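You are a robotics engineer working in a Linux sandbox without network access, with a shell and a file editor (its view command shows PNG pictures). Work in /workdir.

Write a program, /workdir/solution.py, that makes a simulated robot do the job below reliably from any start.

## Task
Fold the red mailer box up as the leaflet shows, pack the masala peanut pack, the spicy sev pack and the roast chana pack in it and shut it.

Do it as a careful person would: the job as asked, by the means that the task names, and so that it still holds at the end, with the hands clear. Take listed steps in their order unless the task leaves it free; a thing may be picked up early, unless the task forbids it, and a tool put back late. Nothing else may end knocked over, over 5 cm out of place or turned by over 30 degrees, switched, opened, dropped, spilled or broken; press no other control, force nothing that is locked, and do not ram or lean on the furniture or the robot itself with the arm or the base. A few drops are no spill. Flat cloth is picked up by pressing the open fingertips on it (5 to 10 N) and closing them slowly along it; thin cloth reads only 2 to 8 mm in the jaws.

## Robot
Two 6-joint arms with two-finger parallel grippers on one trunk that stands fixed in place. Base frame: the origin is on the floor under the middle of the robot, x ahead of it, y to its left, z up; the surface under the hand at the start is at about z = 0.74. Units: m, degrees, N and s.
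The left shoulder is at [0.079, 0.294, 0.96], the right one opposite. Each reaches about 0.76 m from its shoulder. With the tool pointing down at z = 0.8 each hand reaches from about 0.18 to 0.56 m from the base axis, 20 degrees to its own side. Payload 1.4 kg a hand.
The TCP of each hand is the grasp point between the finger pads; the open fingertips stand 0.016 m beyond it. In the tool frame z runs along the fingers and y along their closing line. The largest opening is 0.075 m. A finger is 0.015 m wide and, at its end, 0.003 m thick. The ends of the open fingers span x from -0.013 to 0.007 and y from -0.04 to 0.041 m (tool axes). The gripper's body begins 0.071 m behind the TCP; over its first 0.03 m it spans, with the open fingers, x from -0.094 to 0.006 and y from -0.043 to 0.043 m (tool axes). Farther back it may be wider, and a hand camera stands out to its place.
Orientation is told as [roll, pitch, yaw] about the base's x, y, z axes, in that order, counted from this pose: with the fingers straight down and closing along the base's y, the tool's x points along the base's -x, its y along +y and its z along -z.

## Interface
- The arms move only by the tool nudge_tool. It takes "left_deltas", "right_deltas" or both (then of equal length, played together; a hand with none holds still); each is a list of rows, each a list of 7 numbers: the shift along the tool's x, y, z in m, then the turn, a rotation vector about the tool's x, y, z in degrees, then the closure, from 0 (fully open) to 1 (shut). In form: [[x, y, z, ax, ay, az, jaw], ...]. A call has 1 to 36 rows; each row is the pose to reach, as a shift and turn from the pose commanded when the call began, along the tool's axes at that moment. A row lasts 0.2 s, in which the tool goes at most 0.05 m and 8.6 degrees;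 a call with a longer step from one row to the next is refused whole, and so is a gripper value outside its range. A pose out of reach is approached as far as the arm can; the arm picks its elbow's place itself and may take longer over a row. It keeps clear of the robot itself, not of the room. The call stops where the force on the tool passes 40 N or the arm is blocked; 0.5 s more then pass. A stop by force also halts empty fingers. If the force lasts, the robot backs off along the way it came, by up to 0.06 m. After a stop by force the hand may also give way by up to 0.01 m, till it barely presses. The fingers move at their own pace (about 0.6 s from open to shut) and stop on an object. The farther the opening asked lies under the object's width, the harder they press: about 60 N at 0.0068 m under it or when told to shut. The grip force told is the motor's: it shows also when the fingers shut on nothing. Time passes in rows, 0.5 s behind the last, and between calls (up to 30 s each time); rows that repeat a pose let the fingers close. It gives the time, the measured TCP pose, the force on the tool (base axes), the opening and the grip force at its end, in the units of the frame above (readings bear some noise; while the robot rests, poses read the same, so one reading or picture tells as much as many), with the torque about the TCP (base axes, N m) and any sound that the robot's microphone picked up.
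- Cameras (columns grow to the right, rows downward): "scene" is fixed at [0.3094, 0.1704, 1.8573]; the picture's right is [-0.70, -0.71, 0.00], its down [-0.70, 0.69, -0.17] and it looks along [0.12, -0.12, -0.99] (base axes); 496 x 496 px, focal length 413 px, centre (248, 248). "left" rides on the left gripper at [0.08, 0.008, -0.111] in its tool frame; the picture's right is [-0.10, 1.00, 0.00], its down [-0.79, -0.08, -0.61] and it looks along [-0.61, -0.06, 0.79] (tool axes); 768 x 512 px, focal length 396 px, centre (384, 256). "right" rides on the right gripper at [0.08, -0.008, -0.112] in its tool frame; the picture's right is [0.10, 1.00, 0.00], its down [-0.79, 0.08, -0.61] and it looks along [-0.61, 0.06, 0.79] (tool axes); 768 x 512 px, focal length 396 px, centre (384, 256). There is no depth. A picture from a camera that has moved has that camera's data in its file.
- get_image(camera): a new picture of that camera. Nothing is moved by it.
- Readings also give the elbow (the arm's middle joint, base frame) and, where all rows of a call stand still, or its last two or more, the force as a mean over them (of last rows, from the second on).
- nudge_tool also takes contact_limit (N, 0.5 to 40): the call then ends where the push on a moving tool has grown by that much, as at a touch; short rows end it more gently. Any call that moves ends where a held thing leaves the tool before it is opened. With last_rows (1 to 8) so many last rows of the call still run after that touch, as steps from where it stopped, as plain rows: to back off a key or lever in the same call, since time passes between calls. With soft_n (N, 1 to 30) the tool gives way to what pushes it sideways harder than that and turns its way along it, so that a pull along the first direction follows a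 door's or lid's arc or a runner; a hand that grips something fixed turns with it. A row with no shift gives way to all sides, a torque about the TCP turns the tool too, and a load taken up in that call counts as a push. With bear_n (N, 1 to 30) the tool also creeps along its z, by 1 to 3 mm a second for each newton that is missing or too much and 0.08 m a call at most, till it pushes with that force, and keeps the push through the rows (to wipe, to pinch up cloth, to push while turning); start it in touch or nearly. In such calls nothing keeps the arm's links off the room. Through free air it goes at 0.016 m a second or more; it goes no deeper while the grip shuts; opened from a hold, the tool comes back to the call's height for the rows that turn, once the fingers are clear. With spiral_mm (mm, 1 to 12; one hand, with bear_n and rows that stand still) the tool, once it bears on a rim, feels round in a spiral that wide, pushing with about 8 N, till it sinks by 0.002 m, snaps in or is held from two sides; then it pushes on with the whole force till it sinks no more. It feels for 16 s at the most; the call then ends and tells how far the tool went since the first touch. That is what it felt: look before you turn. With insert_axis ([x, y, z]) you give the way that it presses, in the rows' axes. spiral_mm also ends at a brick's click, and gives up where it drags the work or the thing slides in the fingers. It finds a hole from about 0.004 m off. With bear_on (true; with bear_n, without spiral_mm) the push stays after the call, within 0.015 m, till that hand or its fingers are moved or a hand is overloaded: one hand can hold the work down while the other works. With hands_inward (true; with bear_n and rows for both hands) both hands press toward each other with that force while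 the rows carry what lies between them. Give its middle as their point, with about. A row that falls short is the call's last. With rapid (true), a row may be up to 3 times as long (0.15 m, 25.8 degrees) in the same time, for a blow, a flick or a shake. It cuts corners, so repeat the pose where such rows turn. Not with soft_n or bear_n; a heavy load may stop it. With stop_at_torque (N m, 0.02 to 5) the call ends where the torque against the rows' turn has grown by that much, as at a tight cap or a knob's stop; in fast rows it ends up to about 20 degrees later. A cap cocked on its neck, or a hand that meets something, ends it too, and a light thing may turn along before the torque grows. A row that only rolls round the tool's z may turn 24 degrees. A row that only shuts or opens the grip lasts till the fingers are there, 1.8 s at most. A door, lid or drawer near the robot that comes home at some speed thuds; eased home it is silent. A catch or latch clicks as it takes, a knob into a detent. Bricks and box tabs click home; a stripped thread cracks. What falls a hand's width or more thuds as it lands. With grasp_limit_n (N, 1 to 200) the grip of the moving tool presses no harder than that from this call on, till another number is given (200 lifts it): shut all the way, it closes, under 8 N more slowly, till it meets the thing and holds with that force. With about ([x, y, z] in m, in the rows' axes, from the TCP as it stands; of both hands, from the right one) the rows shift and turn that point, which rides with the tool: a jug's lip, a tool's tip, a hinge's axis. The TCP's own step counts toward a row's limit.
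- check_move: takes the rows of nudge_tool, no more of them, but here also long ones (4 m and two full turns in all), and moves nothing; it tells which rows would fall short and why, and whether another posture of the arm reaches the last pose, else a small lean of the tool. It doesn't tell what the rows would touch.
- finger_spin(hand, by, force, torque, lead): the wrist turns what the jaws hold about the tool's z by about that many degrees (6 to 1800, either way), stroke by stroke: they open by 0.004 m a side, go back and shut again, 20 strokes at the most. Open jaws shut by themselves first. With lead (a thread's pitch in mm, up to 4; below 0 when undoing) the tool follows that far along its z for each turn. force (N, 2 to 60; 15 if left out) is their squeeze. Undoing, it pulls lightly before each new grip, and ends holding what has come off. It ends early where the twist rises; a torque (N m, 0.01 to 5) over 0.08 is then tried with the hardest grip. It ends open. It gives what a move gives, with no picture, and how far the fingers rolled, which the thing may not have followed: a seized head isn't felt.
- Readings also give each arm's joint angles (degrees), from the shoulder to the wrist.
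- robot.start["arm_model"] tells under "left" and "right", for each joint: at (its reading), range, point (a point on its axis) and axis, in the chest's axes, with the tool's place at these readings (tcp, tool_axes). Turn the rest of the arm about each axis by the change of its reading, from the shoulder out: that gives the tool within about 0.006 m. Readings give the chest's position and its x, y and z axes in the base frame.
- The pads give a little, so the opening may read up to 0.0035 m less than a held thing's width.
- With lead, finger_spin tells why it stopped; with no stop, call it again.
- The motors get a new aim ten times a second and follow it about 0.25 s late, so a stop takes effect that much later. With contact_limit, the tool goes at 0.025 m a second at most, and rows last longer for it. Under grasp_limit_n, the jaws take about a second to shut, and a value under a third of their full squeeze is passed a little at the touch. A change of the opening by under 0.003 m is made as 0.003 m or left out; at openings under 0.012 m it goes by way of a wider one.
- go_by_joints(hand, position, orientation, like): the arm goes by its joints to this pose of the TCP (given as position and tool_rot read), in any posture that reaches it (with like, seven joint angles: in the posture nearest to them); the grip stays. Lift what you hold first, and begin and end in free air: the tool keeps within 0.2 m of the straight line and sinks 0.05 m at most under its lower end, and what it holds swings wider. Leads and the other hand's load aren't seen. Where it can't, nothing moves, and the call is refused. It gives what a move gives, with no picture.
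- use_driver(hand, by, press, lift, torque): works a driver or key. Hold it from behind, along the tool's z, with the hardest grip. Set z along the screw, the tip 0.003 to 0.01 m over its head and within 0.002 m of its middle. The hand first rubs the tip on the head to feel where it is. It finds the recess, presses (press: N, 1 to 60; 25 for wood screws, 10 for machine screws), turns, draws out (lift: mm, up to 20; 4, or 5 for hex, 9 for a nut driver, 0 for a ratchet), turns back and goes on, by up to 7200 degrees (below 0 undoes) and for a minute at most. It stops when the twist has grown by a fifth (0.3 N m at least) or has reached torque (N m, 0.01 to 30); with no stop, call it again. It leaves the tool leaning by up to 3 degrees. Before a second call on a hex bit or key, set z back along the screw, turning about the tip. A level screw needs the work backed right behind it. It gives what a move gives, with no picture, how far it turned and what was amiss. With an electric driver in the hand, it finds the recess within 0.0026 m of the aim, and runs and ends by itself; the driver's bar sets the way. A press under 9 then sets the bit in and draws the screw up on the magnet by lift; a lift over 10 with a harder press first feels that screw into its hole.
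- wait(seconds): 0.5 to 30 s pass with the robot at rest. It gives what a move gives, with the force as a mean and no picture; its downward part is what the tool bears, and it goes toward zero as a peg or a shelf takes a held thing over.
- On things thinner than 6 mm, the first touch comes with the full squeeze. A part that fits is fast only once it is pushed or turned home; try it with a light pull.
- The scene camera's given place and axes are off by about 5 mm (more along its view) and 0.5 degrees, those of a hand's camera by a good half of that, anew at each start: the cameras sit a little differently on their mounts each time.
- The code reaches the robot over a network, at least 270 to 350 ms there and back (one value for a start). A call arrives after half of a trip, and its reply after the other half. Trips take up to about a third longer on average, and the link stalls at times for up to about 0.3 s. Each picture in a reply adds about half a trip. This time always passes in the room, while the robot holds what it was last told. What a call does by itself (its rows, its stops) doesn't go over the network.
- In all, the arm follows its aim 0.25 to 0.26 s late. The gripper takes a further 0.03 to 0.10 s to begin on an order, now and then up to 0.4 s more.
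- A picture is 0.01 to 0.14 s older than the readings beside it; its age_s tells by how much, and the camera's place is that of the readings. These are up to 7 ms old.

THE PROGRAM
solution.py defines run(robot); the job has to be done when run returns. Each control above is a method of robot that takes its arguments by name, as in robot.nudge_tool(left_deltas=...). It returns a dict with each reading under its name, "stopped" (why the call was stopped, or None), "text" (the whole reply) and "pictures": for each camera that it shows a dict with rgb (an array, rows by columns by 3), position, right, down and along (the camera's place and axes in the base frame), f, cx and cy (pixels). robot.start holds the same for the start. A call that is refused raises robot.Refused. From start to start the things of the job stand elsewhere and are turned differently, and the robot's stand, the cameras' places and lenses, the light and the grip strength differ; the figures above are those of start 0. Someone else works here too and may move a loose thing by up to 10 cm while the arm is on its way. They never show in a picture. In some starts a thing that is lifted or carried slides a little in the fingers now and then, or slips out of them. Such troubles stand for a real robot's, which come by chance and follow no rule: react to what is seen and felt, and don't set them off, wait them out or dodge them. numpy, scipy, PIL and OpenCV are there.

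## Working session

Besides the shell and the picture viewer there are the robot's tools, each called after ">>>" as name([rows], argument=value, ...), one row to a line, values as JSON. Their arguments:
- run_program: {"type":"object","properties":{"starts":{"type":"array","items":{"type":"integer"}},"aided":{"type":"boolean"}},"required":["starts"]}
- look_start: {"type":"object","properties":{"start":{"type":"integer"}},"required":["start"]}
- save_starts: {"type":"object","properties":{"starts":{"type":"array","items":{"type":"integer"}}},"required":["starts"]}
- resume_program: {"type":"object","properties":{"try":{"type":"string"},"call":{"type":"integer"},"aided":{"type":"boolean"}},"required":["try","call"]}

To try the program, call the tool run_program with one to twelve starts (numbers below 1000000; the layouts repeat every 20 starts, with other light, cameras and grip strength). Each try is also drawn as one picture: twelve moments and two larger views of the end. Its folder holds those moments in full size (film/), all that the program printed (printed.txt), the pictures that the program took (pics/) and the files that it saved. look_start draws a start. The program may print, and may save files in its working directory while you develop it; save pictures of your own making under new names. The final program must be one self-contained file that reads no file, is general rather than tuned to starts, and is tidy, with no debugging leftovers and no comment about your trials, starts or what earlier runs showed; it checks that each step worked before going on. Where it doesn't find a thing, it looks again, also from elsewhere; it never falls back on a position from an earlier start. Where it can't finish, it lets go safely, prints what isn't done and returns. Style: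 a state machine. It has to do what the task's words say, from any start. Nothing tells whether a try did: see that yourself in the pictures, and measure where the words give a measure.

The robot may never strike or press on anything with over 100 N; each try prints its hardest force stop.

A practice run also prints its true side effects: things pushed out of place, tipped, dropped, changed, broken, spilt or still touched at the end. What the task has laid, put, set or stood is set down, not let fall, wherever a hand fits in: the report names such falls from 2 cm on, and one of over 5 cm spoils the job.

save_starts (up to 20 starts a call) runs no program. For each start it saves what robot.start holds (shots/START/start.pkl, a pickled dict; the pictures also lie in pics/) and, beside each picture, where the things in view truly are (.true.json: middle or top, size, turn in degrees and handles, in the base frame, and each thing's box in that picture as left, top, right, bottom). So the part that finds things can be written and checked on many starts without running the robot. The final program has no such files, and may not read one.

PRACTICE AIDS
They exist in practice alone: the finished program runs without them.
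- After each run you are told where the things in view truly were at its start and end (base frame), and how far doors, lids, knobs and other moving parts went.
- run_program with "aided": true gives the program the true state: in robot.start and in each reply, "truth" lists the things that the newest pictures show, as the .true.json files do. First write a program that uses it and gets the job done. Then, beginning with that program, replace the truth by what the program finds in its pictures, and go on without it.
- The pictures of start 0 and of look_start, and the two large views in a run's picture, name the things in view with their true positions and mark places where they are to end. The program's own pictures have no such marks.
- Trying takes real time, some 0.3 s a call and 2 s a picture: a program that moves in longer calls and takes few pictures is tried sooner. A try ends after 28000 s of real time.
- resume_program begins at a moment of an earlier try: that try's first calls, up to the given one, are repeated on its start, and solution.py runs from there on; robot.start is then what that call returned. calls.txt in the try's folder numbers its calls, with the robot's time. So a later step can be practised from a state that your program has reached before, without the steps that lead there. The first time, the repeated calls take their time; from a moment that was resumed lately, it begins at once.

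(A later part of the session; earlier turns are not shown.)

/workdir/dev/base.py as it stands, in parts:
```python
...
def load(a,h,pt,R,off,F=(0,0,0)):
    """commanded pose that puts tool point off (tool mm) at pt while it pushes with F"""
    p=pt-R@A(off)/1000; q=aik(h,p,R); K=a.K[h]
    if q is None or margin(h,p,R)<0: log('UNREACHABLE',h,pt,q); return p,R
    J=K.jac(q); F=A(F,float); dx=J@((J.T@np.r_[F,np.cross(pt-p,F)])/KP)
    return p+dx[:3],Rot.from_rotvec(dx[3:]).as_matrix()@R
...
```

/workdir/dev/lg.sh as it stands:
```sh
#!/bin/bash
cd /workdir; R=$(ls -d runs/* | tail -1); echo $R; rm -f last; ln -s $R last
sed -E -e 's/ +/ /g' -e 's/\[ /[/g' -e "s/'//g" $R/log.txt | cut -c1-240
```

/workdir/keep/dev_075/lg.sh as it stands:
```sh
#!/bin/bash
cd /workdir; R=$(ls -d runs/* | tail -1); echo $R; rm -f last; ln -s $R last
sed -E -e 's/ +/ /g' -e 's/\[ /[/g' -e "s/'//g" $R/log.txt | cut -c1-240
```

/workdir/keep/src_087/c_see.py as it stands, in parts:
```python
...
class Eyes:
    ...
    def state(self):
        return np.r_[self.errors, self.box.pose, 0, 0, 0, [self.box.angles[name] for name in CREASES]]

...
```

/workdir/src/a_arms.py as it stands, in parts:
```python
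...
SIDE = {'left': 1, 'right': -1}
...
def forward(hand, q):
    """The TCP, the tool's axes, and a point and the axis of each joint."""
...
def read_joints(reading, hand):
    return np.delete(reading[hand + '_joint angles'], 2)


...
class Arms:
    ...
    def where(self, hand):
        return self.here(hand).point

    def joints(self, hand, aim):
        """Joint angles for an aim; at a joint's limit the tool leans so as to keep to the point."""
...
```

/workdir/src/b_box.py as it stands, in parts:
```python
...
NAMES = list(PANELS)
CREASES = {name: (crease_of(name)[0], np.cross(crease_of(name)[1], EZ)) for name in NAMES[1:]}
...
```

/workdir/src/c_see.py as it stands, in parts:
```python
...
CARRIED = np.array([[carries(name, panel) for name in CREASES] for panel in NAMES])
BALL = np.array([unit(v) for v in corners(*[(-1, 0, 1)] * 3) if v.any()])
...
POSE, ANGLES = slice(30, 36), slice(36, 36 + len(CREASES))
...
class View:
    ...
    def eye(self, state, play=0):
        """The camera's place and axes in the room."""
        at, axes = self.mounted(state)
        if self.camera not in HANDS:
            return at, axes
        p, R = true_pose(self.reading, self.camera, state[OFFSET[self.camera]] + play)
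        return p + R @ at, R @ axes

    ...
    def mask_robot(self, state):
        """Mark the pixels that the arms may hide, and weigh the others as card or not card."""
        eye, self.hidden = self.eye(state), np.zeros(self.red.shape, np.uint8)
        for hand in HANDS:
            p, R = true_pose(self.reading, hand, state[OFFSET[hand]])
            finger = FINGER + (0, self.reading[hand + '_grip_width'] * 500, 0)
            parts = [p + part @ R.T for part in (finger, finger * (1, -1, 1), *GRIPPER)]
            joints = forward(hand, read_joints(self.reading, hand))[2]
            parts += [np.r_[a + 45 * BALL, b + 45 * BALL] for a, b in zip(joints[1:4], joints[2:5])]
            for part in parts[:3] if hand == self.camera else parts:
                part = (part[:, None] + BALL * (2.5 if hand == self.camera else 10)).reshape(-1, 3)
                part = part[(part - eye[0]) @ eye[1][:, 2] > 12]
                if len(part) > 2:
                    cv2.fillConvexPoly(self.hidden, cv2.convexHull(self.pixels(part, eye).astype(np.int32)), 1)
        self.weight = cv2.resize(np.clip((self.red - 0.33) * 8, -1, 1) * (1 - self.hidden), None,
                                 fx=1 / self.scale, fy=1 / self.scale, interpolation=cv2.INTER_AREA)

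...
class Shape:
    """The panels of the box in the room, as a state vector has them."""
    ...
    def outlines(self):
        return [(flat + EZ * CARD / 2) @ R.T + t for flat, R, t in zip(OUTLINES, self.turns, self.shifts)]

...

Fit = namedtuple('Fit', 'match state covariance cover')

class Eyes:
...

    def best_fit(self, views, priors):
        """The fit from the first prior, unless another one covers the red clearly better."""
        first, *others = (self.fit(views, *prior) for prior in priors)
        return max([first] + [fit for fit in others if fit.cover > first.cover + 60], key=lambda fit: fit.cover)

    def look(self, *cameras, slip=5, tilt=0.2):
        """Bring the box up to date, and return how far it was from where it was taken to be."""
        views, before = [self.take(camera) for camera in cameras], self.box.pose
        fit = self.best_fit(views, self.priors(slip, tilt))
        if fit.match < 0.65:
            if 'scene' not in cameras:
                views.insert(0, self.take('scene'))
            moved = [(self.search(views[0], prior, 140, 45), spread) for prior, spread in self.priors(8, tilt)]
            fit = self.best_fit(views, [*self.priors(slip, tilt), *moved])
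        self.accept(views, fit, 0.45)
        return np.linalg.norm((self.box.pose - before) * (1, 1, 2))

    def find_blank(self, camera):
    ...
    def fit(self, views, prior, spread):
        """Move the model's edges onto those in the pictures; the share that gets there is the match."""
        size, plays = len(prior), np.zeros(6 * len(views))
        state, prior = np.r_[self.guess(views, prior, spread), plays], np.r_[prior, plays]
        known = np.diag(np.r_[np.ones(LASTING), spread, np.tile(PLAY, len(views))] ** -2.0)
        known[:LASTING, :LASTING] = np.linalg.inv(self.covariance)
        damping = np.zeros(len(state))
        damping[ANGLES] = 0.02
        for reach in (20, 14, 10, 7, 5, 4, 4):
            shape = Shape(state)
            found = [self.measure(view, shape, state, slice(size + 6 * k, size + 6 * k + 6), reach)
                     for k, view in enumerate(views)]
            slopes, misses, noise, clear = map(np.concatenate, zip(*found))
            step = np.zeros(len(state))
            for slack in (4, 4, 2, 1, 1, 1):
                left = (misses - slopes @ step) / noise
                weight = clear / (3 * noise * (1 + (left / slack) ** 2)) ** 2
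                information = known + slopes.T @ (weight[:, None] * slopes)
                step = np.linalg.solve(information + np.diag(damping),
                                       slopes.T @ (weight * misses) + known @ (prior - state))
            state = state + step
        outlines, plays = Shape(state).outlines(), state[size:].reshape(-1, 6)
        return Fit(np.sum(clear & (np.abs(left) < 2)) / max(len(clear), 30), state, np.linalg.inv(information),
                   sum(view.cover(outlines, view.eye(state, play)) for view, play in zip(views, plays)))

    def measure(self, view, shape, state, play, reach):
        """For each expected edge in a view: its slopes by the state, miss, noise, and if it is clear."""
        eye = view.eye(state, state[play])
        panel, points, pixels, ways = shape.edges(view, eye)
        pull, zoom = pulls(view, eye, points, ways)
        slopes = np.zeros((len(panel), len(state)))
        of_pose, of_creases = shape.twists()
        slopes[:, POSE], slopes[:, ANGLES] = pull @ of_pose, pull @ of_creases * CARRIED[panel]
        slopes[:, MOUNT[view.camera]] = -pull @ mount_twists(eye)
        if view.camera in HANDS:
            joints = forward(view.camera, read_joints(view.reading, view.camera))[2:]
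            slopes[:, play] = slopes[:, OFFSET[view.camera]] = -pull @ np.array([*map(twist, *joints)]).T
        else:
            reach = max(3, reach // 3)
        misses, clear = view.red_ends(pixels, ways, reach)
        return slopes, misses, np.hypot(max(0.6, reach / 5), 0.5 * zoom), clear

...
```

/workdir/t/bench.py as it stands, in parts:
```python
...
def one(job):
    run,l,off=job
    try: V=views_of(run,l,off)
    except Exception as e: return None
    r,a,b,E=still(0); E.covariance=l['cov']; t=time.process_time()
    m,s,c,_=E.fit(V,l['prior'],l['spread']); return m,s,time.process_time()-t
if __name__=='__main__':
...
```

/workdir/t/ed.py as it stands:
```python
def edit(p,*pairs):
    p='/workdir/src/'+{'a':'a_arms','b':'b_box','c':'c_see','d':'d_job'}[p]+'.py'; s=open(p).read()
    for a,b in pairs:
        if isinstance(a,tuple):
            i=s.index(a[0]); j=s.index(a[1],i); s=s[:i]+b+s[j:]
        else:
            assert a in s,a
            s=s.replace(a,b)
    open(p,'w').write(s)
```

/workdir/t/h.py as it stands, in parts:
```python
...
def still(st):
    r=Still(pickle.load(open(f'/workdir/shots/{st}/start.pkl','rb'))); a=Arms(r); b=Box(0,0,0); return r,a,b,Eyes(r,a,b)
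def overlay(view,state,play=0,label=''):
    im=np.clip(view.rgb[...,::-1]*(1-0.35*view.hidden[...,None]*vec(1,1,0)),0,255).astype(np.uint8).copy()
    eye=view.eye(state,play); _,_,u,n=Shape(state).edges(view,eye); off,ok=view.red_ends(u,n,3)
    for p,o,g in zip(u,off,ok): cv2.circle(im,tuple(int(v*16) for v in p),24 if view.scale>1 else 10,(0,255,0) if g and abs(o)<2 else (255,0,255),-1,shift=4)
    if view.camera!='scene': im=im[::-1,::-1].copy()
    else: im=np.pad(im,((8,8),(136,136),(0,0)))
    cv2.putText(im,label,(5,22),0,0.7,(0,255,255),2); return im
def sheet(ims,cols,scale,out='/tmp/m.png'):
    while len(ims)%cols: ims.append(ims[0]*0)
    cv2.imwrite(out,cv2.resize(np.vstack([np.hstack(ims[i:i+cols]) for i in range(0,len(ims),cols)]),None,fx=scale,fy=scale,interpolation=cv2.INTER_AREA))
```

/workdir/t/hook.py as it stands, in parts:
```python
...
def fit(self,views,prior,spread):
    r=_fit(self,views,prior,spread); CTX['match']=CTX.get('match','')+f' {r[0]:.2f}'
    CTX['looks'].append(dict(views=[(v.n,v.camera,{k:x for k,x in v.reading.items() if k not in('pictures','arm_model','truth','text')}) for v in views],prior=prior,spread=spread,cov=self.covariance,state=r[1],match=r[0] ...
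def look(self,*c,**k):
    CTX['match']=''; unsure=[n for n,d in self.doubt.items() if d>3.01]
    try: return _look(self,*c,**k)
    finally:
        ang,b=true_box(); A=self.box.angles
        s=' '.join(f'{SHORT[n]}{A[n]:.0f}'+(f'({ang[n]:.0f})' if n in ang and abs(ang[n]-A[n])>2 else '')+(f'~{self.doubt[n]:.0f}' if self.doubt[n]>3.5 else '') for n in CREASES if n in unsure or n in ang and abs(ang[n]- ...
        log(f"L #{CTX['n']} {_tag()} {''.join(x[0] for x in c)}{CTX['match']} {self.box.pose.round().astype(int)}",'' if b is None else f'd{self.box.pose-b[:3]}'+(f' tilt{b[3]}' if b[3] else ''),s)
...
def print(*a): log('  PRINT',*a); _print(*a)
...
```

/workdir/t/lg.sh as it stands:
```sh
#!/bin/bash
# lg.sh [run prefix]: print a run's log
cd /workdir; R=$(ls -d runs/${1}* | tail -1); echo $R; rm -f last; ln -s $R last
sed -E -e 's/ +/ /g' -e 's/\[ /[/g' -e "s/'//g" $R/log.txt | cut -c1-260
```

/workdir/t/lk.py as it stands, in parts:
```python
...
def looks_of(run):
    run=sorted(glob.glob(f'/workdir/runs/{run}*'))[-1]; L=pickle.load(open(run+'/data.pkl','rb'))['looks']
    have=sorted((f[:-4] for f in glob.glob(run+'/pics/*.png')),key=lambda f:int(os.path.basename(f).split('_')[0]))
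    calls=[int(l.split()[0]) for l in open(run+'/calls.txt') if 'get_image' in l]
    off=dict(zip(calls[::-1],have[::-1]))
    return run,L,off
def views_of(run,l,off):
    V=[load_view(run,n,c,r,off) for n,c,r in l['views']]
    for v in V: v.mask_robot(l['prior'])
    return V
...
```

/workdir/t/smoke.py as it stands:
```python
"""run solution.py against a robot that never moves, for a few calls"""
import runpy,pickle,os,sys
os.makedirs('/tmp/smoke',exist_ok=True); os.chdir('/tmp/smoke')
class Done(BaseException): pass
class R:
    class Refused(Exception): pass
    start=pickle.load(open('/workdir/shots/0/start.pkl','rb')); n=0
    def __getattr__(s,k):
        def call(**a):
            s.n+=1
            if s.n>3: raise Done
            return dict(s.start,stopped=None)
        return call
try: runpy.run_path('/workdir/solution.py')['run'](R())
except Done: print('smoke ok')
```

```bash
cd /workdir; for r in runs/087* runs/090*; do echo $r; python - $r <<'E'
import sys,pickle,re
L=pickle.load(open(sys.argv[1]+'/data.pkl','rb'))['looks']; last=None
for l in L:
    a=l['truth'][0]
    if 'back' in a and 2<a['back']<40 and a.get('lid',0)>0:
        s=(l['tag'].split(':')[0],round(a['back']),round(a.get('lid',-99)),round(a.get('tuck',-99)),round(a.get('front',-99)))
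        if s!=last and s[0] in('inspect','fold_back','park'): print('   ',l['views'][0][0],s,end='')
        last=s
print()
E
done
```

```text
runs/087_start10
    93 ('inspect', 15, 7, 1, 0)    118 ('inspect', 14, 6, 1, 87)    130 ('fold_back', 14, 6, 1, 67)
runs/087_start3
    76 ('inspect', 14, 7, 1, 0)    101 ('inspect', 13, 6, 1, 86)    113 ('fold_back', 13, 6, 1, 66)
runs/087_start4
    68 ('inspect', 15, 6, 1, 0)    93 ('inspect', 14, 5, 1, 84)    105 ('fold_back', 14, 5, 1, 68)
runs/087_start5
    60 ('inspect', 13, 8, 1, 0)    85 ('inspect', 12, 7, 1, 86)    97 ('fold_back', 12, 7, 1, 68)
runs/087_start6
    68 ('inspect', 14, 7, 1, 0)    93 ('inspect', 13, 6, 1, 85)    105 ('fold_back', 13, 6, 1, 67)
runs/087_start7
    68 ('inspect', 14, 7, 1, 0)    93 ('inspect', 13, 6, 1, 87)    105 ('fold_back', 13, 6, 1, 68)
runs/087_start8

runs/087_start9
    68 ('inspect', 14, 8, 1, 0)    93 ('inspect', 13, 7, 1, 86)    105 ('fold_back', 12, 7, 1, 70)
runs/090_start11
    71 ('inspect', 9, 15, 1, 0)    97 ('inspect', 9, 14, 1, 90)    109 ('fold_back', 8, 14, 1, 68)
runs/090_start12
    81 ('inspect', 11, 14, 1, 0)    106 ('inspect', 10, 12, 1, 86)    118 ('fold_back', 10, 12, 1, 69)
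runs/090_start13
    91 ('inspect', 8, 17, 1, 0)    116 ('inspect', 8, 16, 1, 88)    144 ('inspect', 7, 15, 1, 75)    157 ('inspect', 7, 15, 1, 78)    172 ('inspect', 7, 15, 1, 74)    185 ('inspect', 7, 15, 1, 77)
runs/090_start14
    91 ('inspect', 9, 16, 1, 0)    116 ('inspect', 8, 15, 1, 86)    144 ('inspect', 8, 14, 1, 72)    157 ('inspect', 8, 14, 1, 75)    172 ('inspect', 8, 14, 1, 72)    185 ('inspect', 8, 14, 1, 74)
runs/090_start15
    91 ('inspect', 10, 15, 1, 0)    116 ('inspect', 9, 14, 1, 87)    128 ('fold_back', 9, 14, 1, 68)
runs/090_start16
    91 ('inspect', 8, 17, 1, 0)    117 ('inspect', 8, 16, 1, 90)    130 ('inspect', 8, 16, 1, 91)    145 ('inspect', 7, 15, 1, 74)    158 ('inspect', 7, 15, 1, 78)    173 ('inspect', 7, 15, 1, 72)    186 ('inspect', 7, 15, 1, 79)
```

```bash
cd /workdir; for r in runs/087* runs/090*; do echo -n "${r:5} "; grep -E "^L .*flick|flick:.*/prop" $r/log.txt | grep -E "^L|at\[ *2[0-6]" | sed -E 's/ +/ /g; s/.*d\[[^]]*\]//; s/m #[0-9]+ flick:[0-9]+\/prop_lid:[0-9]+ l//; s/ w7.//' | tr '\n' ' '; echo; done
```

```text
087_start10  at[264 24 101] e[ 5 2 -4] 
087_start3  at[259 22 101] e[ 3 1 -3] 
087_start4  at[257 23 99] e[ 1 3 -4] 
087_start5  at[262 23 102] e[ 3 1 -3] 
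087_start6  at[263 23 100] e[ 4 2 -4] 
087_start7  at[262 21 99] e[ 4 1 -5] 
087_start8  at[262 22 101] e[ 3 1 -3]  at[267 22 98] e[-63 2 27]  at[234 33 97] e[-23 12 -6] 
087_start9  at[259 23 103] e[ 2 1 -3] 
090_start11  at[240 23 118] e[-1 1 -4]  lid10 tuck0 
090_start12  at[241 21 120] e[-2 0 -4]  lid9 tuck1 
090_start13  at[239 21 119] e[-4 2 -5]  lid12 tuck1 
090_start14  at[240 22 120] e[-2 1 -4]  lid11 tuck0 
090_start15  at[241 23 121] e[-1 2 -3]  lid10 tuck-0 
090_start16  at[242 23 122] e[ 1 2 -3]  lid12 tuck0 
```

```bash
cd /workdir; t/lg.sh 090_start11 | sed -n '/^== 6 /,/^== 99 /p' | head -34 | cut -c1-170; t/lg.sh 090_start15 | sed -n '/^== 13 /,/^== 14 /p' | sed -n '8,50p' | cut -c1-250
```

```text
== 6 close the right side #252 t504 real643
s #253 hover:104/straddle:229 l at[8 89 97] e[0 0 2] w38
L #255 confirm:100/hover:105 sl 0.78 [411 185 11] d[-5.5 1.1 0.2] tuck5(51)
m #256 straddle:230/carry_by_side:233 l at[8 88 28] e[0 -1 1] w38
j #257 pinch:126/carry_by_side:234 l (0, 40) w8.7
m #258 carry:205/carry_by_side:235 l at[-3 95 27] e[1 -2 0] w9
L #260 carry:208/carry_by_side:235 sr 0.61 0.61 0.75 [372 187 -2] d[-11.1 1.3 1.3] lid-15(-24) tuck7(51) Rfe-20(-25)
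m #261 lean:123/close_side:511 l at[11 90 24] e[-4 0 -3] w9
s #262 fold_ear:438/close_side:512 r at[106 -151 63] e[0 -2 1] w0
m #263 fold_ear:439/close_side:512 r at[106 -94 25] e[-1 -1 3] w0
m #264 fold_ear:440/close_side:512 r at[48 -58 32] e[12 -3 10] w0
m #265 fold_ear:441/close_side:512 r at[-26 -140 45] e[-3 0 -2] w0
s #266 fold_ear:442/close_side:512 r at[-2 -209 72] e[-2 1 -3] w75
L #268 fold_ear:443/close_side:512 sr 0.64 0.64 0.63 0.64 0.64 0.63 0.65 0.64 0.64 [379 202 2] d[-8.5 1.6 0.7] Rbe85~10
s #269 fold_ear:438/close_side:513 r at[-95 -176 61] e[1 -1 -1] w0
m #270 fold_ear:439/close_side:513 r at[-97 -120 24] e[0 1 2] w0
m #271 fold_ear:440/close_side:513 r at[-45 -52 25] e[-8 3 3] w0
m #272 fold_ear:441/close_side:513 r at[21 -142 41] e[-3 -1 -6] w0
s #273 fold_ear:442/close_side:513 r at[0 -209 72] e[0 1 -3] w75
L #275 fold_ear:443/close_side:513 sr 0.70 0.67 0.66 [380 202 1] d[-7.6 2.1 0.4] Rfe85~10 Rbe84(69)~10
s #276 roll_side:476/close_side:519 r at[20 -275 68] e[0 0 -2] w0
m #277 roll_side:477/close_side:519 l at[8 83 30] e[-2 1 -1] w9
m #278 roll_side:478/close_side:519 r at[0 -207 32] e[0 -2 0] w0
m #279 roll_side:479/close_side:519 l at[7 77 25] e[-4 2 -2] w9
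m #280 roll_side:480/close_side:519 r at[-1 -79 123] e[-1 7 5] w75
m #281 roll_side:482/close_side:519 r at[-7 -48 75] e[-7 -4 -9] w75
m #282 roll_side:483/close_side:519 r at[2 -56 42] e[-6 -12 -10] w72
m #283 roll_side:484/close_side:519 r at[4 -80 7] e[-4 -14 -4] w31
m #284 roll_side:487/close_side:519 r at[5 -96 8] e[-3 -11 -2] w3
m #285 roll_side:488/close_side:519 r at[5 -100 9] e[-3 -11 -3] w3
j #286 roll_side:490/close_side:519 r (16.7,) w16.7
 PRINT Trouble while trying to close the right side: the right side does not close
== 99 back off #286 t591 real788
== 6 close the right side #296 t605 real807
s #445 find_pack:630/pick:638 r at[-25 -215 20] e[-1 2 -2] w75
s #447 pick:640/pack:683 r at[-27 -224 96] e[-2 -2 2] w64
m #449 pick:646/pack:683 r at[-25 -224 10] e[0 -1 1] w64
j #450 pick:647/pack:683 r (0, 16) w41.1
m #451 pick:649/pack:683 r at[-26 -224 115] e[-1 -1 -4] w41
 ! 452 hover:104/stow:657 {stopped: stopped in row 7 (right hand): the held thing left the tool; the commanded pose is now the measured one, stopped in row 7 (right hand): the held thing left the tool; the commanded pose is now the measured one}
s #453 hover:104/stow:657 r at[-27 -102 116] e[3 -102 -9] w24
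 PRINT Trouble while trying to pack the roast chana pack: a move was refused: row 1 steps farther than a row can; nothing moved
== 99 back off #453 t896 real1166
j #455 back_off:140 l (75.0,) w74.8
j #457 back_off:140 r (15,) w15.0
m #458 back_off:144 l at[133 370 249] e[-2 -2 -1] w75
m #459 back_off:144 r at[-47 -101 195] e[0 0 -5] w15
s #460 park:92/inspect:95 l at[136 349 202] e[0 -1 -3] w75
s #460 park:92/inspect:95 r at[-202 -216 206] e[-1 -1 1] w75
L #463 inspect:97/back_off:146 slr 0.96 [418 66 26] d[5.1 1. 0.5] front89 lid-32 tuck49 Lw88 Rw84
== 13 pack the roast chana pack #463 t907 real1176
s #464 is_in_box:673/pack:679 r at[1 -2 0] e[1 -2 0] w75
s #466 hover:104/make_room:667 r at[-32 -1 123] e[-2 -1 -2] w0
L #468 confirm:100/hover:105 sr 0.83 [418 67 25] d[5.1 1.9 0.4] tuck49
m #469 make_room:668/pack:681 r at[3 0 10] e[0 0 4] w0
m #470 make_room:669/pack:681 r at[3 0 8] e[0 0 2] w44
m #471 make_room:670/pack:681 r at[-28 2 123] e[2 2 -2] w44
s #472 park:92/pack:682 r at[-196 -217 204] e[4 0 -1] w75
s #474 find_pack:630/pick:638 r at[-29 -147 23] e[0 -2 1] w75
s #476 find_pack:630/pick:638 r at[-27 -145 23] e[2 1 1] w75
s #478 pick:640/pack:683 r at[-22 -146 87] e[2 -1 6] w64
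m #480 pick:646/pack:683 r at[-20 -148 9] e[4 -2 14] w64
j #481 pick:647/pack:683 r (0, 16) w42.0
m #482 pick:649/pack:683 r at[-28 -147 100] e[-4 -1 -6] w42
s #483 hover:104/stow:657 r at[-32 -1 125] e[-2 -1 0] w42
L #485 confirm:100/hover:105 sr 0.81 [418 67 25] d[5.1 2.1 0.4] tuck49
m #486 stow:659/pack:684 r at[-2 -1 6] e[-5 -1 0] w41
j #487 stow:661/pack:684 r (48.4,) w48.2
m #488 stow:662/pack:684 r at[-30 0 124] e[0 0 -1] w48
s #489 is_in_box:673/pack:685 r at[0 1 1] e[0 1 1] w75
s #491 park:92/inspect:95 l at[134 349 203] e[0 0 -2] w75
s #491 park:92/inspect:95 r at[-196 -217 208] e[5 0 3] w75
L #494 inspect:97 slr 0.93 [418 67 25] d[5.2 1.5 0.5] tuck49
== 14 shut the lid #494 t960 real1221
```

```bash
cd /workdir; cat t/lk.py
python - <<'E'
exec(open('/workdir/t/ed.py').read())
edit('c',("Fit = namedtuple('Fit', 'match state covariance cover')","Fit = namedtuple('Fit', 'match state covariance cover stray')"),
("slopes, misses, noise, clear = map(np.concatenate, zip(*found))","panel, slopes, misses, noise, clear = map(np.concatenate, zip(*found))"),
(("        outlines, plays = Shape(state)","    def measure"),'''        outlines, plays, met = Shape(state).outlines(), state[size:].reshape(-1, 6), clear & (np.abs(left) < 2)
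        cover = sum(view.cover(outlines, view.eye(state, play)) for view, play in zip(views, plays))
        stray = np.bincount(panel, 0.4 - met, len(NAMES)) > 2
        return Fit(met.sum() / max(len(met), 30), state, np.linalg.inv(information), cover, stray)

'''),
('"""For each expected edge in a view: its slopes by the state, miss, noise, and if it is clear."""','"""For each expected edge in a view: its panel, slopes by the state, miss, noise, and if it is clear."""'),
("        return slopes, misses, np.hypot","        return panel, slopes, misses, np.hypot"))
E
cat > t/stray.py <<'E'
exec(open('/workdir/t/lk.py').read().split("if __name__")[0])
import multiprocessing as mp
def one(job):
    run,l,off=job
    try: V=views_of(run,l,off)
    except Exception as e: return None
    r,a,b,E=still(0); st=l['state']; size=ANGLES.stop; sh=Shape(st)
    panel,slopes,misses,noise,clear=map(np.concatenate,zip(*[E.measure(v,sh,st,slice(size+6*k,size+6*k+6),4) for k,v in enumerate(V)]))
    met=clear&(np.abs(misses/noise)<2); return np.bincount(panel,None,len(NAMES)),np.bincount(panel,met,len(NAMES))
for name in sys.argv[1:]:
    run,L,off=looks_of(name); best={}
    for l in L:
        n=l['views'][-1][0]
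        if n not in best: best[n]=l
    L=list(best.values())
    with mp.Pool(2) as p: R=p.map(one,[(run,l,off) for l in L])
    print(name,len(L))
    for l,r in zip(L,R):
        if not r: continue
        A=dict(zip(CREASES,l['state'][ANGLES])); T=l['truth'][0]
        s=[f"{n}:{m:.0f}/{c}[{A.get(n,0):.0f},{T.get(n,np.nan):.0f}]" for n,c,m in zip(NAMES,*r) if 0.4*c-m>2]
        if s: print('  ',l['views'][-1][0],l['tag'][:12],*s)
E
python t/stray.py 090_start11 090_start12 090_start15 090_start16 | cut -c1-200
```

```text
"""lk.py RUN N..: overlays of the looks that end at these call numbers"""
exec(open('/workdir/t/h.py').read())
def load_view(run,n,cam,reading,off=0):
    f=off[n]; assert f.endswith(cam)
    pic=json.load(open(f+'.json')); pic['rgb']=cv2.imread(f+'.png')[...,::-1]
    return View(cam,pic,reading)
def looks_of(run):
    run=sorted(glob.glob(f'/workdir/runs/{run}*'))[-1]; L=pickle.load(open(run+'/data.pkl','rb'))['looks']
    have=sorted((f[:-4] for f in glob.glob(run+'/pics/*.png')),key=lambda f:int(os.path.basename(f).split('_')[0]))
    calls=[int(l.split()[0]) for l in open(run+'/calls.txt') if 'get_image' in l]
    off=dict(zip(calls[::-1],have[::-1]))
    return run,L,off
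def views_of(run,l,off):
    V=[load_view(run,n,c,r,off) for n,c,r in l['views']]
    for v in V: v.mask_robot(l['prior'])
    return V
if __name__=='__main__':
    run,L,off=looks_of(sys.argv[1]); ims=[]
    for n in map(int,sys.argv[2:]):
        l=[l for l in L if l['views'][-1][0]==n][-1]
        ims+=[overlay(v,l['state'],label=str(n)) for v in views_of(run,l,off)]
    sheet(ims,3,0.6)
090_start11 47
   99 inspect:97 right front ear:12/36[-20,-37]
   128 inspect:97 lid:0/7[-20,-20] left wing:3/24[0,0] right wing:15/43[0,0]
   132 confirm:100/ left back ear:0/8[7,-27] right back ear:3/21[-13,-27]
   139 fold_back:39 left back ear:0/8[6,-27]
   154 inspect:97 tuck:4/46[3,52]
   157 confirm:100/ tuck:1/24[3,52]
   162 carry:208/ca tuck:0/45[3,nan]
   168 inspect:97/b tuck:0/70[3,51]
   171 confirm:100/ tuck:0/41[3,51]
   181 fold_ear:443 tuck:0/35[3,nan]
   188 fold_ear:443 back:1/10[87,80] left back ear:1/9[85,85] left wing:1/25[0,0] right wing:1/24[0,nan]
   229 inspect:97 tuck:0/59[5,51]
   232 confirm:100/ tuck:0/40[5,51] left top:0/7[82,80]
   243 confirm:100/ tuck:0/39[5,51]
   252 inspect:97 tuck:0/59[5,51]
   255 confirm:100/ tuck:0/40[5,51]
   260 carry:208/ca lid:0/10[-15,-24] left wing:0/16[0,-2] right wing:2/46[0,nan]
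   268 fold_ear:443 left wing:1/12[0,-1] right wing:2/23[0,nan]
   275 fold_ear:443 left wing:2/13[0,-1] right wing:4/27[0,nan]
   296 inspect:97/b base:5/23[0,nan] back:1/8[87,88] tuck:1/59[12,51] right wing:10/70[0,nan]
   299 confirm:100/ tuck:0/40[14,51] right wing:5/38[0,34]
   309 inspect:97/b tuck:0/60[19,51] right wing:6/70[0,nan]
   312 confirm:100/ tuck:0/40[21,51] right wing:5/38[0,34]
   322 inspect:97/b tuck:1/60[22,51] right wing:5/70[0,nan]
   325 confirm:100/ tuck:0/34[24,51] right wing:4/38[0,34]
   335 inspect:97/b tuck:0/55[25,51] right wing:4/70[0,nan]
090_start12 60
   39 confirm:100/ right wing:0/13[0,0]
   46 shove:189/pl left inner:0/10[0,nan]
   112 confirm:100/ front:0/6[87,86]
   212 inspect:97 left top:1/26[82,76]
   215 confirm:100/ left top:1/8[82,76]
   235 inspect:97 left top:0/26[82,88]
   289 inspect:97 left top:6/24[82,87]
   301 inspect:97 left top:4/22[82,87]
   335 confirm:100/ left inner:0/10[98,92]
   359 confirm:100/ left inner:0/11[98,92]
   447 confirm:100/ left inner:0/6[98,nan]
090_start15 66
   49 confirm:100/ right wing:1/17[0,0]
   56 shove:189/pl right back ear:1/11[-0,0]
   96 confirm:100/ right back ear:0/12[-0,0]
   129 fold_back:39 back:1/8[10,9]
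   378 confirm:100/ left inner:0/11[98,93]
090_start16 36
   49 confirm:100/ right wing:1/19[0,0]
   96 confirm:100/ right back ear:0/13[-0,0]
```

```bash
cd /workdir; python - <<'E'
exec(open('/workdir/t/ed.py').read())
edit('c',(("    def best_fit(","    def look("),'''    def best_fit(self, views, priors):
        """The fit from the first prior, unless another one, or freeing stray panels, covers the red clearly better."""
        best = None
        for prior, spread in priors:
            fit = self.fit(views, prior, spread)
            if best is None or fit.cover > best.cover + 60:
                best, start = fit, (prior, spread.copy())
        prior, spread = start
        while best.stray.any():
            spread[ANGLES] = np.max([spread[ANGLES], 30 * best.stray[1:], 10 * CARRIED[best.stray].any(0)], 0)
            fit = self.fit(views, prior, spread)
            if fit.cover < best.cover + 60:
                break
            best = fit
        return best

'''))
E
cat > t/refit.py <<'E'
"""refit.py RUN [n..]: best_fit on the stored priors; prints what changes"""
exec(open('/workdir/t/lk.py').read().split("if __name__")[0])
import multiprocessing as mp
def one(job):
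    run,ls,off=job; V=views_of(run,ls[0],off); r,a,b,E=still(0); E.covariance=ls[0]['cov']; log=[]; f0=E.fit
    def fit(*a): f=f0(*a); log.append((round(f.cover),round(f.match,2))); return f
    E.fit=fit; t=time.process_time(); f=E.best_fit(V,[(l['prior'],l['spread']) for l in ls if len(l['views'])==len(V)][:3]); return f,log,time.process_time()-t
if __name__=='__main__':
    run,L,off=looks_of(sys.argv[1]); G={}
    for l in L:
        if not sys.argv[2:] or str(l['views'][-1][0]) in sys.argv[2:]: G.setdefault(l['views'][-1][0],[]).append(l)
    with mp.Pool(2) as p: R=p.map(one,[(run,ls,off) for ls in G.values()])
    for (n,ls),(f,log,t) in zip(G.items(),R):
        ang,b=ls[0]['truth']; bad=[f'{k}:{v:.0f}({ang[k]:.0f})' for k,v in zip(CREASES,f.state[ANGLES]) if k in ang and abs(v-ang[k])>(14 if 'ear' in k or 'top' in k or 'inner' in k else 5)]
        if bad or len(log)>len(ls) or sys.argv[2:]: print(n,ls[0]['tag'][:10],' '.join(f'{c}/{m:.2f}' for c,m in log),'' if b is None else f.state[POSE][:3]-b[:3],*bad)
E
python t/refit.py 090_start11 99 128 132 154 157 162 168 181 188 260 268 296 299 335; python t/refit.py 090_start12
```

```text
multiprocessing.pool.RemoteTraceback: 
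"""
Traceback (most recent call last):
  File "/workdir/t/refit.py", line 7, in one
    E.fit=fit; t=time.process_time(); f=E.best_fit(V,[(l['prior'],l['spread']) for l in ls if len(l['views'])==len(V)][:3]); return f,log,time.process_time()-t
                                        ~~~~~~~~~~^^^^^^^^^^^^^^^^^^^^^^^^^^^^^^^^^^^^^^^^^^^^^^^^^^^^^^^^^^^^^^^^^^^^^^^^^
  File "/workdir/src/c_see.py", line 281, in best_fit
    spread[ANGLES] = np.max([spread[ANGLES], 30 * best.stray[1:], 10 * CARRIED[best.stray].any(0)], 0)
                     ~~~~~~^^^^^^^^^^^^^^^^^^^^^^^^^^^^^^^^^^^^^^^^^^^^^^^^^^^^^^^^^^^^^^^^^^^^^^^^^^^
ValueError: setting an array element with a sequence. The requested array has an inhomogeneous shape after 1 dimensions. The detected shape was (3,) + inhomogeneous part.
"""

The above exception was the direct cause of the following exception:

Traceback (most recent call last):
  File "/workdir/t/refit.py", line 12, in <module>
    with mp.Pool(2) as p: R=p.map(one,[(run,ls,off) for ls in G.values()])
                            ~~~~~^^^^^^^^^^^^^^^^^^^^^^^^^^^^^^^^^^^^^^^^^
ValueError: setting an array element with a sequence. The requested array has an inhomogeneous shape after 1 dimensions. The detected shape was (3,) + inhomogeneous part.
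multiprocessing.pool.RemoteTraceback: 
"""
Traceback (most recent call last):
  File "/workdir/t/refit.py", line 7, in one
    E.fit=fit; t=time.process_time(); f=E.best_fit(V,[(l['prior'],l['spread']) for l in ls if len(l['views'])==len(V)][:3]); return f,log,time.process_time()-t
                                        ~~~~~~~~~~^^^^^^^^^^^^^^^^^^^^^^^^^^^^^^^^^^^^^^^^^^^^^^^^^^^^^^^^^^^^^^^^^^^^^^^^^
  File "/workdir/src/c_see.py", line 281, in best_fit
    spread[ANGLES] = np.max([spread[ANGLES], 30 * best.stray[1:], 10 * CARRIED[best.stray].any(0)], 0)
                     ~~~~~~^^^^^^^^^^^^^^^^^^^^^^^^^^^^^^^^^^^^^^^^^^^^^^^^^^^^^^^^^^^^^^^^^^^^^^^^^^^
ValueError: setting an array element with a sequence. The requested array has an inhomogeneous shape after 1 dimensions. The detected shape was (3,) + inhomogeneous part.
"""

The above exception was the direct cause of the following exception:

Traceback (most recent call last):
  File "/workdir/t/refit.py", line 12, in <module>
    with mp.Pool(2) as p: R=p.map(one,[(run,ls,off) for ls in G.values()])
                            ~~~~~^^^^^^^^^^^^^^^^^^^^^^^^^^^^^^^^^^^^^^^^^
ValueError: setting an array element with a sequence. The requested array has an inhomogeneous shape after 1 dimensions. The detected shape was (3,) + inhomogeneous part.
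```

```bash
cd /workdir; python - <<'E'
exec(open('/workdir/t/ed.py').read())
edit('c',("best, start = fit, (prior, spread.copy())","best, start = fit, (prior, spread)"),
("            spread[ANGLES] = np.max([spread[ANGLES], 30 * best.stray[1:], 10 * CARRIED[best.stray].any(0)], 0)\n",
"            spread = np.maximum(spread, np.r_[np.zeros(6), 20 * best.stray[1:] + 10 * CARRIED[best.stray].any(0)])\n"))
E
python t/refit.py 090_start11 99 128 132 154 157 162 168 181 188 260 268 296 299 335 2>&1 | tail -20; python t/refit.py 090_start12 2>&1 | tail -20
```

```text
99 inspect:97 20946/0.92 20930/0.90 20953/0.90 [-5.9 -1.2 -0.3] right front ear:-22(-37)
128 inspect:97 13502/0.88 13548/0.88 14076/0.83 14094/0.79 [-6.9  1.3  0.3] back:36(78) lid:59(-20) tuck:2(24) left back ear:24(-27) right back ear:-11(-27)
132 confirm:10 17932/0.78 18024/0.79 18024/0.79 [-6.5  0.8  0.3] back:58(78) lid:14(-20) tuck:2(24)
154 inspect:97 13051/0.91 13117/0.91 13071/0.84 13619/0.96 [-7.   1.   0.3] tuck:29(52)
157 confirm:10 13547/0.83 14266/0.95 [-6.7  0.5  0.3]
162 carry:208/ 10629/0.63 10530/0.86 [-7.5  1.2  0.4] back:88(81) lid:-17(-23)
168 inspect:97 13725/0.82 15322/0.95 [-6.7  0.6  0.5]
181 fold_ear:4 10320/0.84 10961/0.66 10911/0.63 11399/0.80 [-6.9  0.6  0.2] left back ear:36(85)
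188 fold_ear:4 10990/0.69 10982/0.67 10934/0.68 11459/0.84 [-7.   1.   0.3] left wing:-12(0)
260 carry:208/ 6703/0.61 5936/0.77 6378/0.41 6913/0.69 6927/0.67 [-8.7  0.9  0.5] lid:-10(-24) tuck:5(51) left wing:-14(-2)
268 fold_ear:4 8171/0.64 8124/0.64 8174/0.63 8314/0.67 8307/0.65 [-8.7 -1.6  0.5] left wing:-16(-1)
296 inspect:97 8091/0.49 10170/0.64 10102/0.62 11710/0.83 [-6.3  3.8  0.4]
299 confirm:10 12598/0.52 12520/0.52 12661/0.29 13348/0.39 13303/0.39 [-39.2  -7.8  12.4] tuck:20(51) left wing:46(-1) right wing:13(34)
335 inspect:97 11355/0.73 10527/0.62 10570/0.63 11795/0.90 [-5.7  1.7  0.5]
39 confirm:10 20059/0.91 20086/0.93 [15.2 -0.9 -0.1]
46 shove:189/ 22201/0.89 22211/0.90 [15.5 -0.4  0.2]
112 confirm:10 21202/0.92 21146/0.88 [14.8 -1.8 -0.3]
212 inspect:97 13965/0.88 13914/0.94 13100/0.71 13964/0.92 [15.6 -1.5  0.1]
215 confirm:10 15407/0.93 15388/0.97 [16.3 -2.3 -0. ]
235 inspect:97 13553/0.91 13535/0.93 [14.6 -1.2 -0. ]
289 inspect:97 11413/0.84 11392/0.84 11381/0.86 11379/0.90 [14.1 -2.9 -0.1]
301 inspect:97 11352/0.82 11306/0.90 [14.8 -2.1 -0.2]
359 confirm:10 12953/0.87 12945/0.94 [15.8 -1.5 -0.3]
396 inspect:97 6083/0.94 [16.5 -1.9  0.3] left wing:93(87)
417 inspect:97 4830/0.93 [16.6 -1.9  0.1] right wing:93(87)
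447 confirm:10 5895/0.89 5929/0.93 [15.4 -2.   0.1]
```

```bash
cd /workdir; python - <<'E'
exec(open('/workdir/t/ed.py').read())
edit('c',(("    def best_fit(","    def look("),'''    def free_fit(self, views, prior, spread):
        """Fit, and set panels free whose edges are not where they should be, as long as that helps."""
        best = self.fit(views, prior, spread)
        while best.stray.any():
            spread = np.maximum(spread, np.r_[np.zeros(6), 20 * best.stray[1:] + 10 * CARRIED[best.stray].any(0)])
            fit = self.fit(views, prior, spread)
            if fit.merit < best.merit + CLEARLY:
                break
            best = fit
        return best

    def best_fit(self, views, priors):
        """The fit from the first prior, unless another one is clearly better."""
        first, *others = (self.free_fit(views, *prior) for prior in priors)
        return max([first] + [fit for fit in others if fit.merit > first.merit + CLEARLY], key=lambda fit: fit.merit)

'''),("Fit = namedtuple('Fit', 'match state covariance cover stray')","""# The merit of a fit counts the red pixels that it covers and the edge points that it meets or misses.
Fit = namedtuple('Fit', 'match merit stray state covariance')
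CLEARLY = 120"""),
("        return Fit(met.sum() / max(len(met), 30), state, np.linalg.inv(information), cover, stray)","        return Fit(met.sum() / max(len(met), 30), cover + 6 * np.sum(met - 4.0 * ~met) / 2, stray, state,\n                   np.linalg.inv(information))"))
s=open('/workdir/t/refit.py').read().replace('f.cover','f.merit'); open('/workdir/t/refit.py','w').write(s)
s=open('/workdir/t/hook.py').read().replace('state=r[1],match=r[0]','state=r.state,match=r.match'); open('/workdir/t/hook.py','w').write(s)
s=open('/workdir/t/bench.py').read().replace('m,s,c,_=E.fit(','m,_,_,s,c=E.fit('); open('/workdir/t/bench.py','w').write(s)
E
python t/refit.py 090_start11 99 128 132 154 157 162 168 181 188 260 268 296 299 335 2>&1 | tail -20; python t/refit.py 090_start15 2>&1 | tail -30
```

```text
99 inspect:97 22065/0.92 21851/0.90 21854/0.90 19007/0.68 21845/0.90 20507/0.77 [-5.9 -1.2 -0.3] right front ear:-22(-37)
128 inspect:97 14351/0.88 15987/0.97 14681/0.87 14663/0.89 14266/0.82 14333/0.83 [-6.9  1.3  0.3]
132 confirm:10 17869/0.78 18000/0.79 18000/0.79 [-6.5  0.8  0.3] back:58(78) lid:14(-20) tuck:2(24)
154 inspect:97 14089/0.91 14514/0.94 14756/0.94 14386/0.93 13991/0.90 14466/0.93 14811/0.93 14525/0.91 13527/0.85 13341/0.83 [-7.   1.   0.3] tuck:12(52)
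157 confirm:10 13634/0.83 14737/0.95 [-6.7  0.5  0.3]
162 carry:208/ 9732/0.63 10851/0.86 11036/0.78 11111/0.79 [-7.3  1.1  0.5] lid:-9(-23) left wing:-13(0)
168 inspect:97 13911/0.82 16432/0.95 [-6.7  0.6  0.5]
181 fold_ear:4 10494/0.84 11322/0.87 10917/0.84 10261/0.80 12052/0.90 10111/0.79 10872/0.80 12028/0.88 10544/0.79 [-6.9  0.7  0.3] left back ear:47(85)
188 fold_ear:4 10516/0.69 11615/0.84 10394/0.67 11543/0.82 11543/0.82 10412/0.68 11562/0.83 [-7.   1.   0.3] left wing:-12(0)
260 carry:208/ 5956/0.61 6326/0.66 6336/0.66 5819/0.77 7641/0.93 5264/0.62 6470/0.75 6468/0.77 [-7.2  0.7  0.1]
268 fold_ear:4 7733/0.64 7888/0.66 7932/0.67 7680/0.63 7711/0.60 7697/0.63 7790/0.63 [-8.6 -1.8  0.5] left wing:-14(-1)
296 inspect:97 6087/0.49 8465/0.67 11321/0.78 9094/0.64 12352/0.90 9096/0.63 12429/0.91 [-5.9  1.7  0.7] right inner:20(-0)
299 confirm:10 11851/0.52 13491/0.86 11852/0.52 13588/0.77 11487/0.28 12249/0.36 12281/0.37 [-5.2  2.  -0. ] tuck:30(51) right wing:28(34)
335 inspect:97 10902/0.73 10832/0.78 10920/0.73 12395/0.90 9460/0.63 12280/0.89 12404/0.91 [-5.6  1.7  0.5]
multiprocessing.pool.RemoteTraceback: 
"""
Traceback (most recent call last):
  File "/workdir/t/refit.py", line 5, in one
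    run,ls,off=job; V=views_of(run,ls[0],off); r,a,b,E=still(0); E.covariance=ls[0]['cov']; log=[]; f0=E.fit
                      ~~~~~~~~^^^^^^^^^^^^^^^
  File "<string>", line 14, in views_of
  File "<string>", line 4, in load_view
AssertionError
"""

The above exception was the direct cause of the following exception:

Traceback (most recent call last):
  File "/workdir/t/refit.py", line 12, in <module>
    with mp.Pool(2) as p: R=p.map(one,[(run,ls,off) for ls in G.values()])
                            ~~~~~^^^^^^^^^^^^^^^^^^^^^^^^^^^^^^^^^^^^^^^^^
AssertionError
```

```bash
cd /workdir; time python t/refit.py 090_start12 2>&1 | tail -30 | cut -c1-200; python t/refit.py 090_start16 2>&1 | tail -30| cut -c1-200
```

```text
39 confirm:10 20440/0.91 20542/0.93 [15.2 -0.9 -0.1]
46 shove:189/ 22495/0.89 22553/0.90 [15.5 -0.4  0.2]
112 confirm:10 21691/0.92 21497/0.88 [14.8 -1.8 -0.3]
137 inspect:97 16645/0.96 15746/0.89 13488/0.73 13551/0.74 14326/0.78 12669/0.70 [15.  -1.7  0. ]
164 fold_ear:4 14497/0.95 14341/0.92 14158/0.89 14253/0.91 [15.4 -2.1 -0.3]
171 fold_ear:4 14517/0.94 14422/0.92 14432/0.92 14384/0.93 [15.3 -1.6 -0.2]
212 inspect:97 14589/0.88 14879/0.92 15060/0.94 14736/0.93 [15.9 -2.   0. ] left top:40(76) left inner:48(104)
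215 confirm:10 15821/0.93 15916/0.97 [16.3 -2.3 -0. ]
235 inspect:97 14387/0.91 14519/0.93 [14.5 -1.1  0. ]
258 fold_ear:4 11773/0.93 11680/0.90 11684/0.90 11740/0.93 [16.5 -0.6 -0.5]
289 inspect:97 11686/0.84 11909/0.87 11907/0.87 11780/0.85 [14.8 -3.2 -0.1]
301 inspect:97 11520/0.82 11927/0.90 [14.7 -2.2 -0.3]
325 carry:208/ 6167/0.96 6173/0.96 5149/0.75 6161/0.95 [16.1 -2.2 -0. ]
359 confirm:10 13121/0.87 13257/0.94 [15.7 -1.6 -0.3]
396 inspect:97 6788/0.94 [16.5 -1.9  0.3] left wing:93(87)
417 inspect:97 5487/0.93 [16.6 -1.9  0.1] right wing:93(87)
447 confirm:10 6111/0.89 6226/0.93 [15.4 -2.   0.1]
49 confirm:10 20827/0.86 21221/0.86 21121/0.86 [-13.    3.5   1.4] lid:6(-0) right wing:-54(0)
96 confirm:10 24801/0.91 24991/0.91 24991/0.91 [-12.5   5.    1. ] right back ear:62(0)
119 inspect:97 24725/0.92 24148/0.87 23777/0.83 21307/0.66 23809/0.83 23170/0.77 [-12.8   3.8   1.1]
168 carry:208/ 18519/0.91 [-13.1   2.3   1.6] front:79(72)
real	1m5.609s
user	2m2.643s
sys	0m0.354s
```

```bash
cd /workdir; python - <<'E'
exec(open('/workdir/t/lk.py').read().split("if __name__")[0])
run,L,off=looks_of('090_start16'); ims=[]
for n in (49,96):
    l=[l for l in L if l['views'][-1][0]==n][0]
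    ims+=[overlay(v,l['state'],label=str(n)) for v in views_of(run,l,off)]
sheet(ims,2,0.8)
E
```

```text
(no output)
```

View /tmp/m.png

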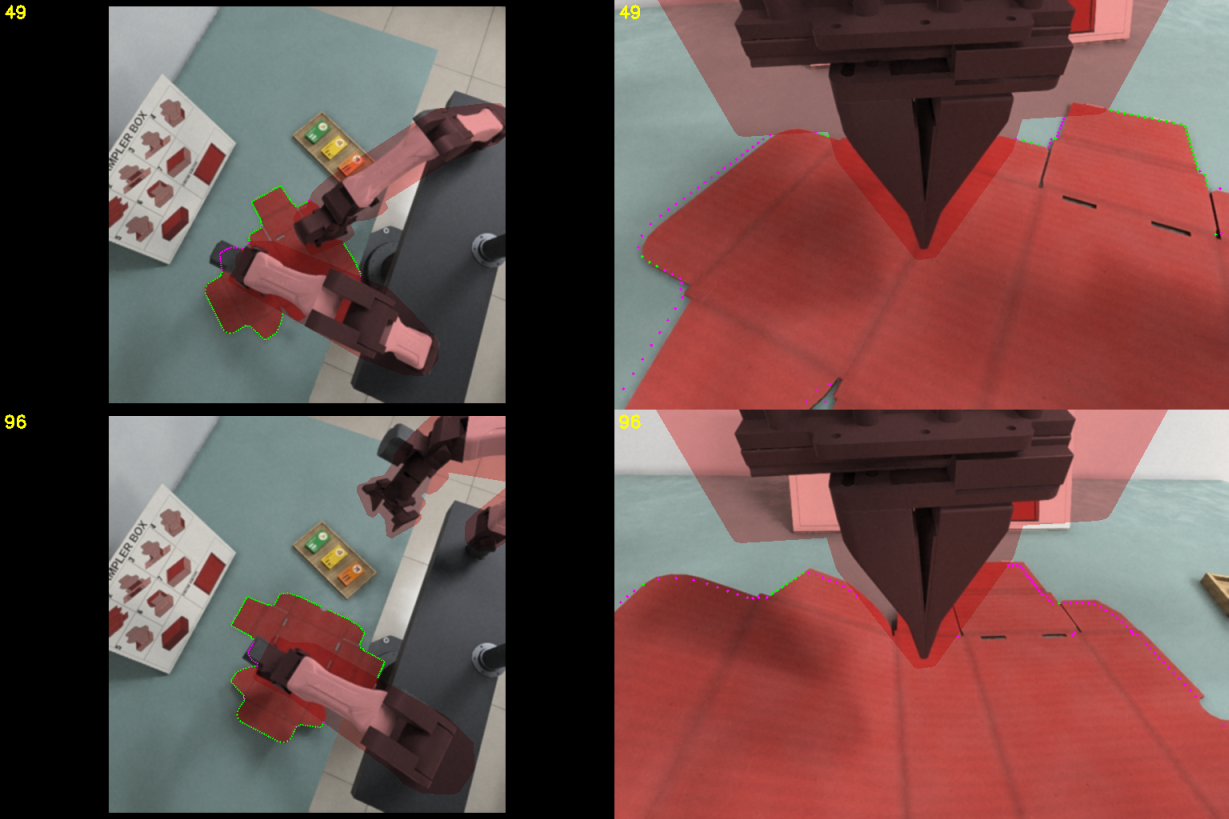

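```bash
cd /workdir; python - <<'E'
exec(open('/workdir/t/ed.py').read())
edit('c',("""            joints = forward(hand, read_joints(self.reading, hand))[2]
            parts += [np.r_[a + 45 * BALL, b + 45 * BALL] for a, b in zip(joints[1:4], joints[2:5])]
""","""            joints, axes = forward(hand, read_joints(self.reading, hand))[2:]
            joints[5] += 70 * SIDE[hand] * axes[4]  # the wrist's motor
            parts += [np.r_[a + 45 * BALL, b + 45 * BALL] for a, b in zip(joints[1:], joints[2:])]
"""),("cover + 6 * np.sum(met - 4.0 * ~met) / 2, stray, state,\n                   np.linalg.inv(information))","cover + np.where(met, 6, -3).sum(), stray, state,\n                   np.linalg.inv(information))"))
exec(open('/workdir/t/lk.py').read().split("if __name__")[0])
run,L,off=looks_of('090_start16'); ims=[]
for n in (49,96,29,39):
    l=[l for l in L if l['views'][-1][0]==n][0]
    ims+=[overlay(v,l['state'],label=str(n))[:,136:-136] for v in views_of(run,l,off)[:1]]
run,L,off=looks_of('090_start12')
for l in [l for l in L if 'confirm' in l['tag'] or 'carry' in l['tag']][5:13]:
    ims+=[overlay(v,l['state'],label=str(n))[:,136:-136] for v in views_of(run,l,off)[:1]]
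sheet(ims,4,0.7)
E
```

```text
(no output)
```

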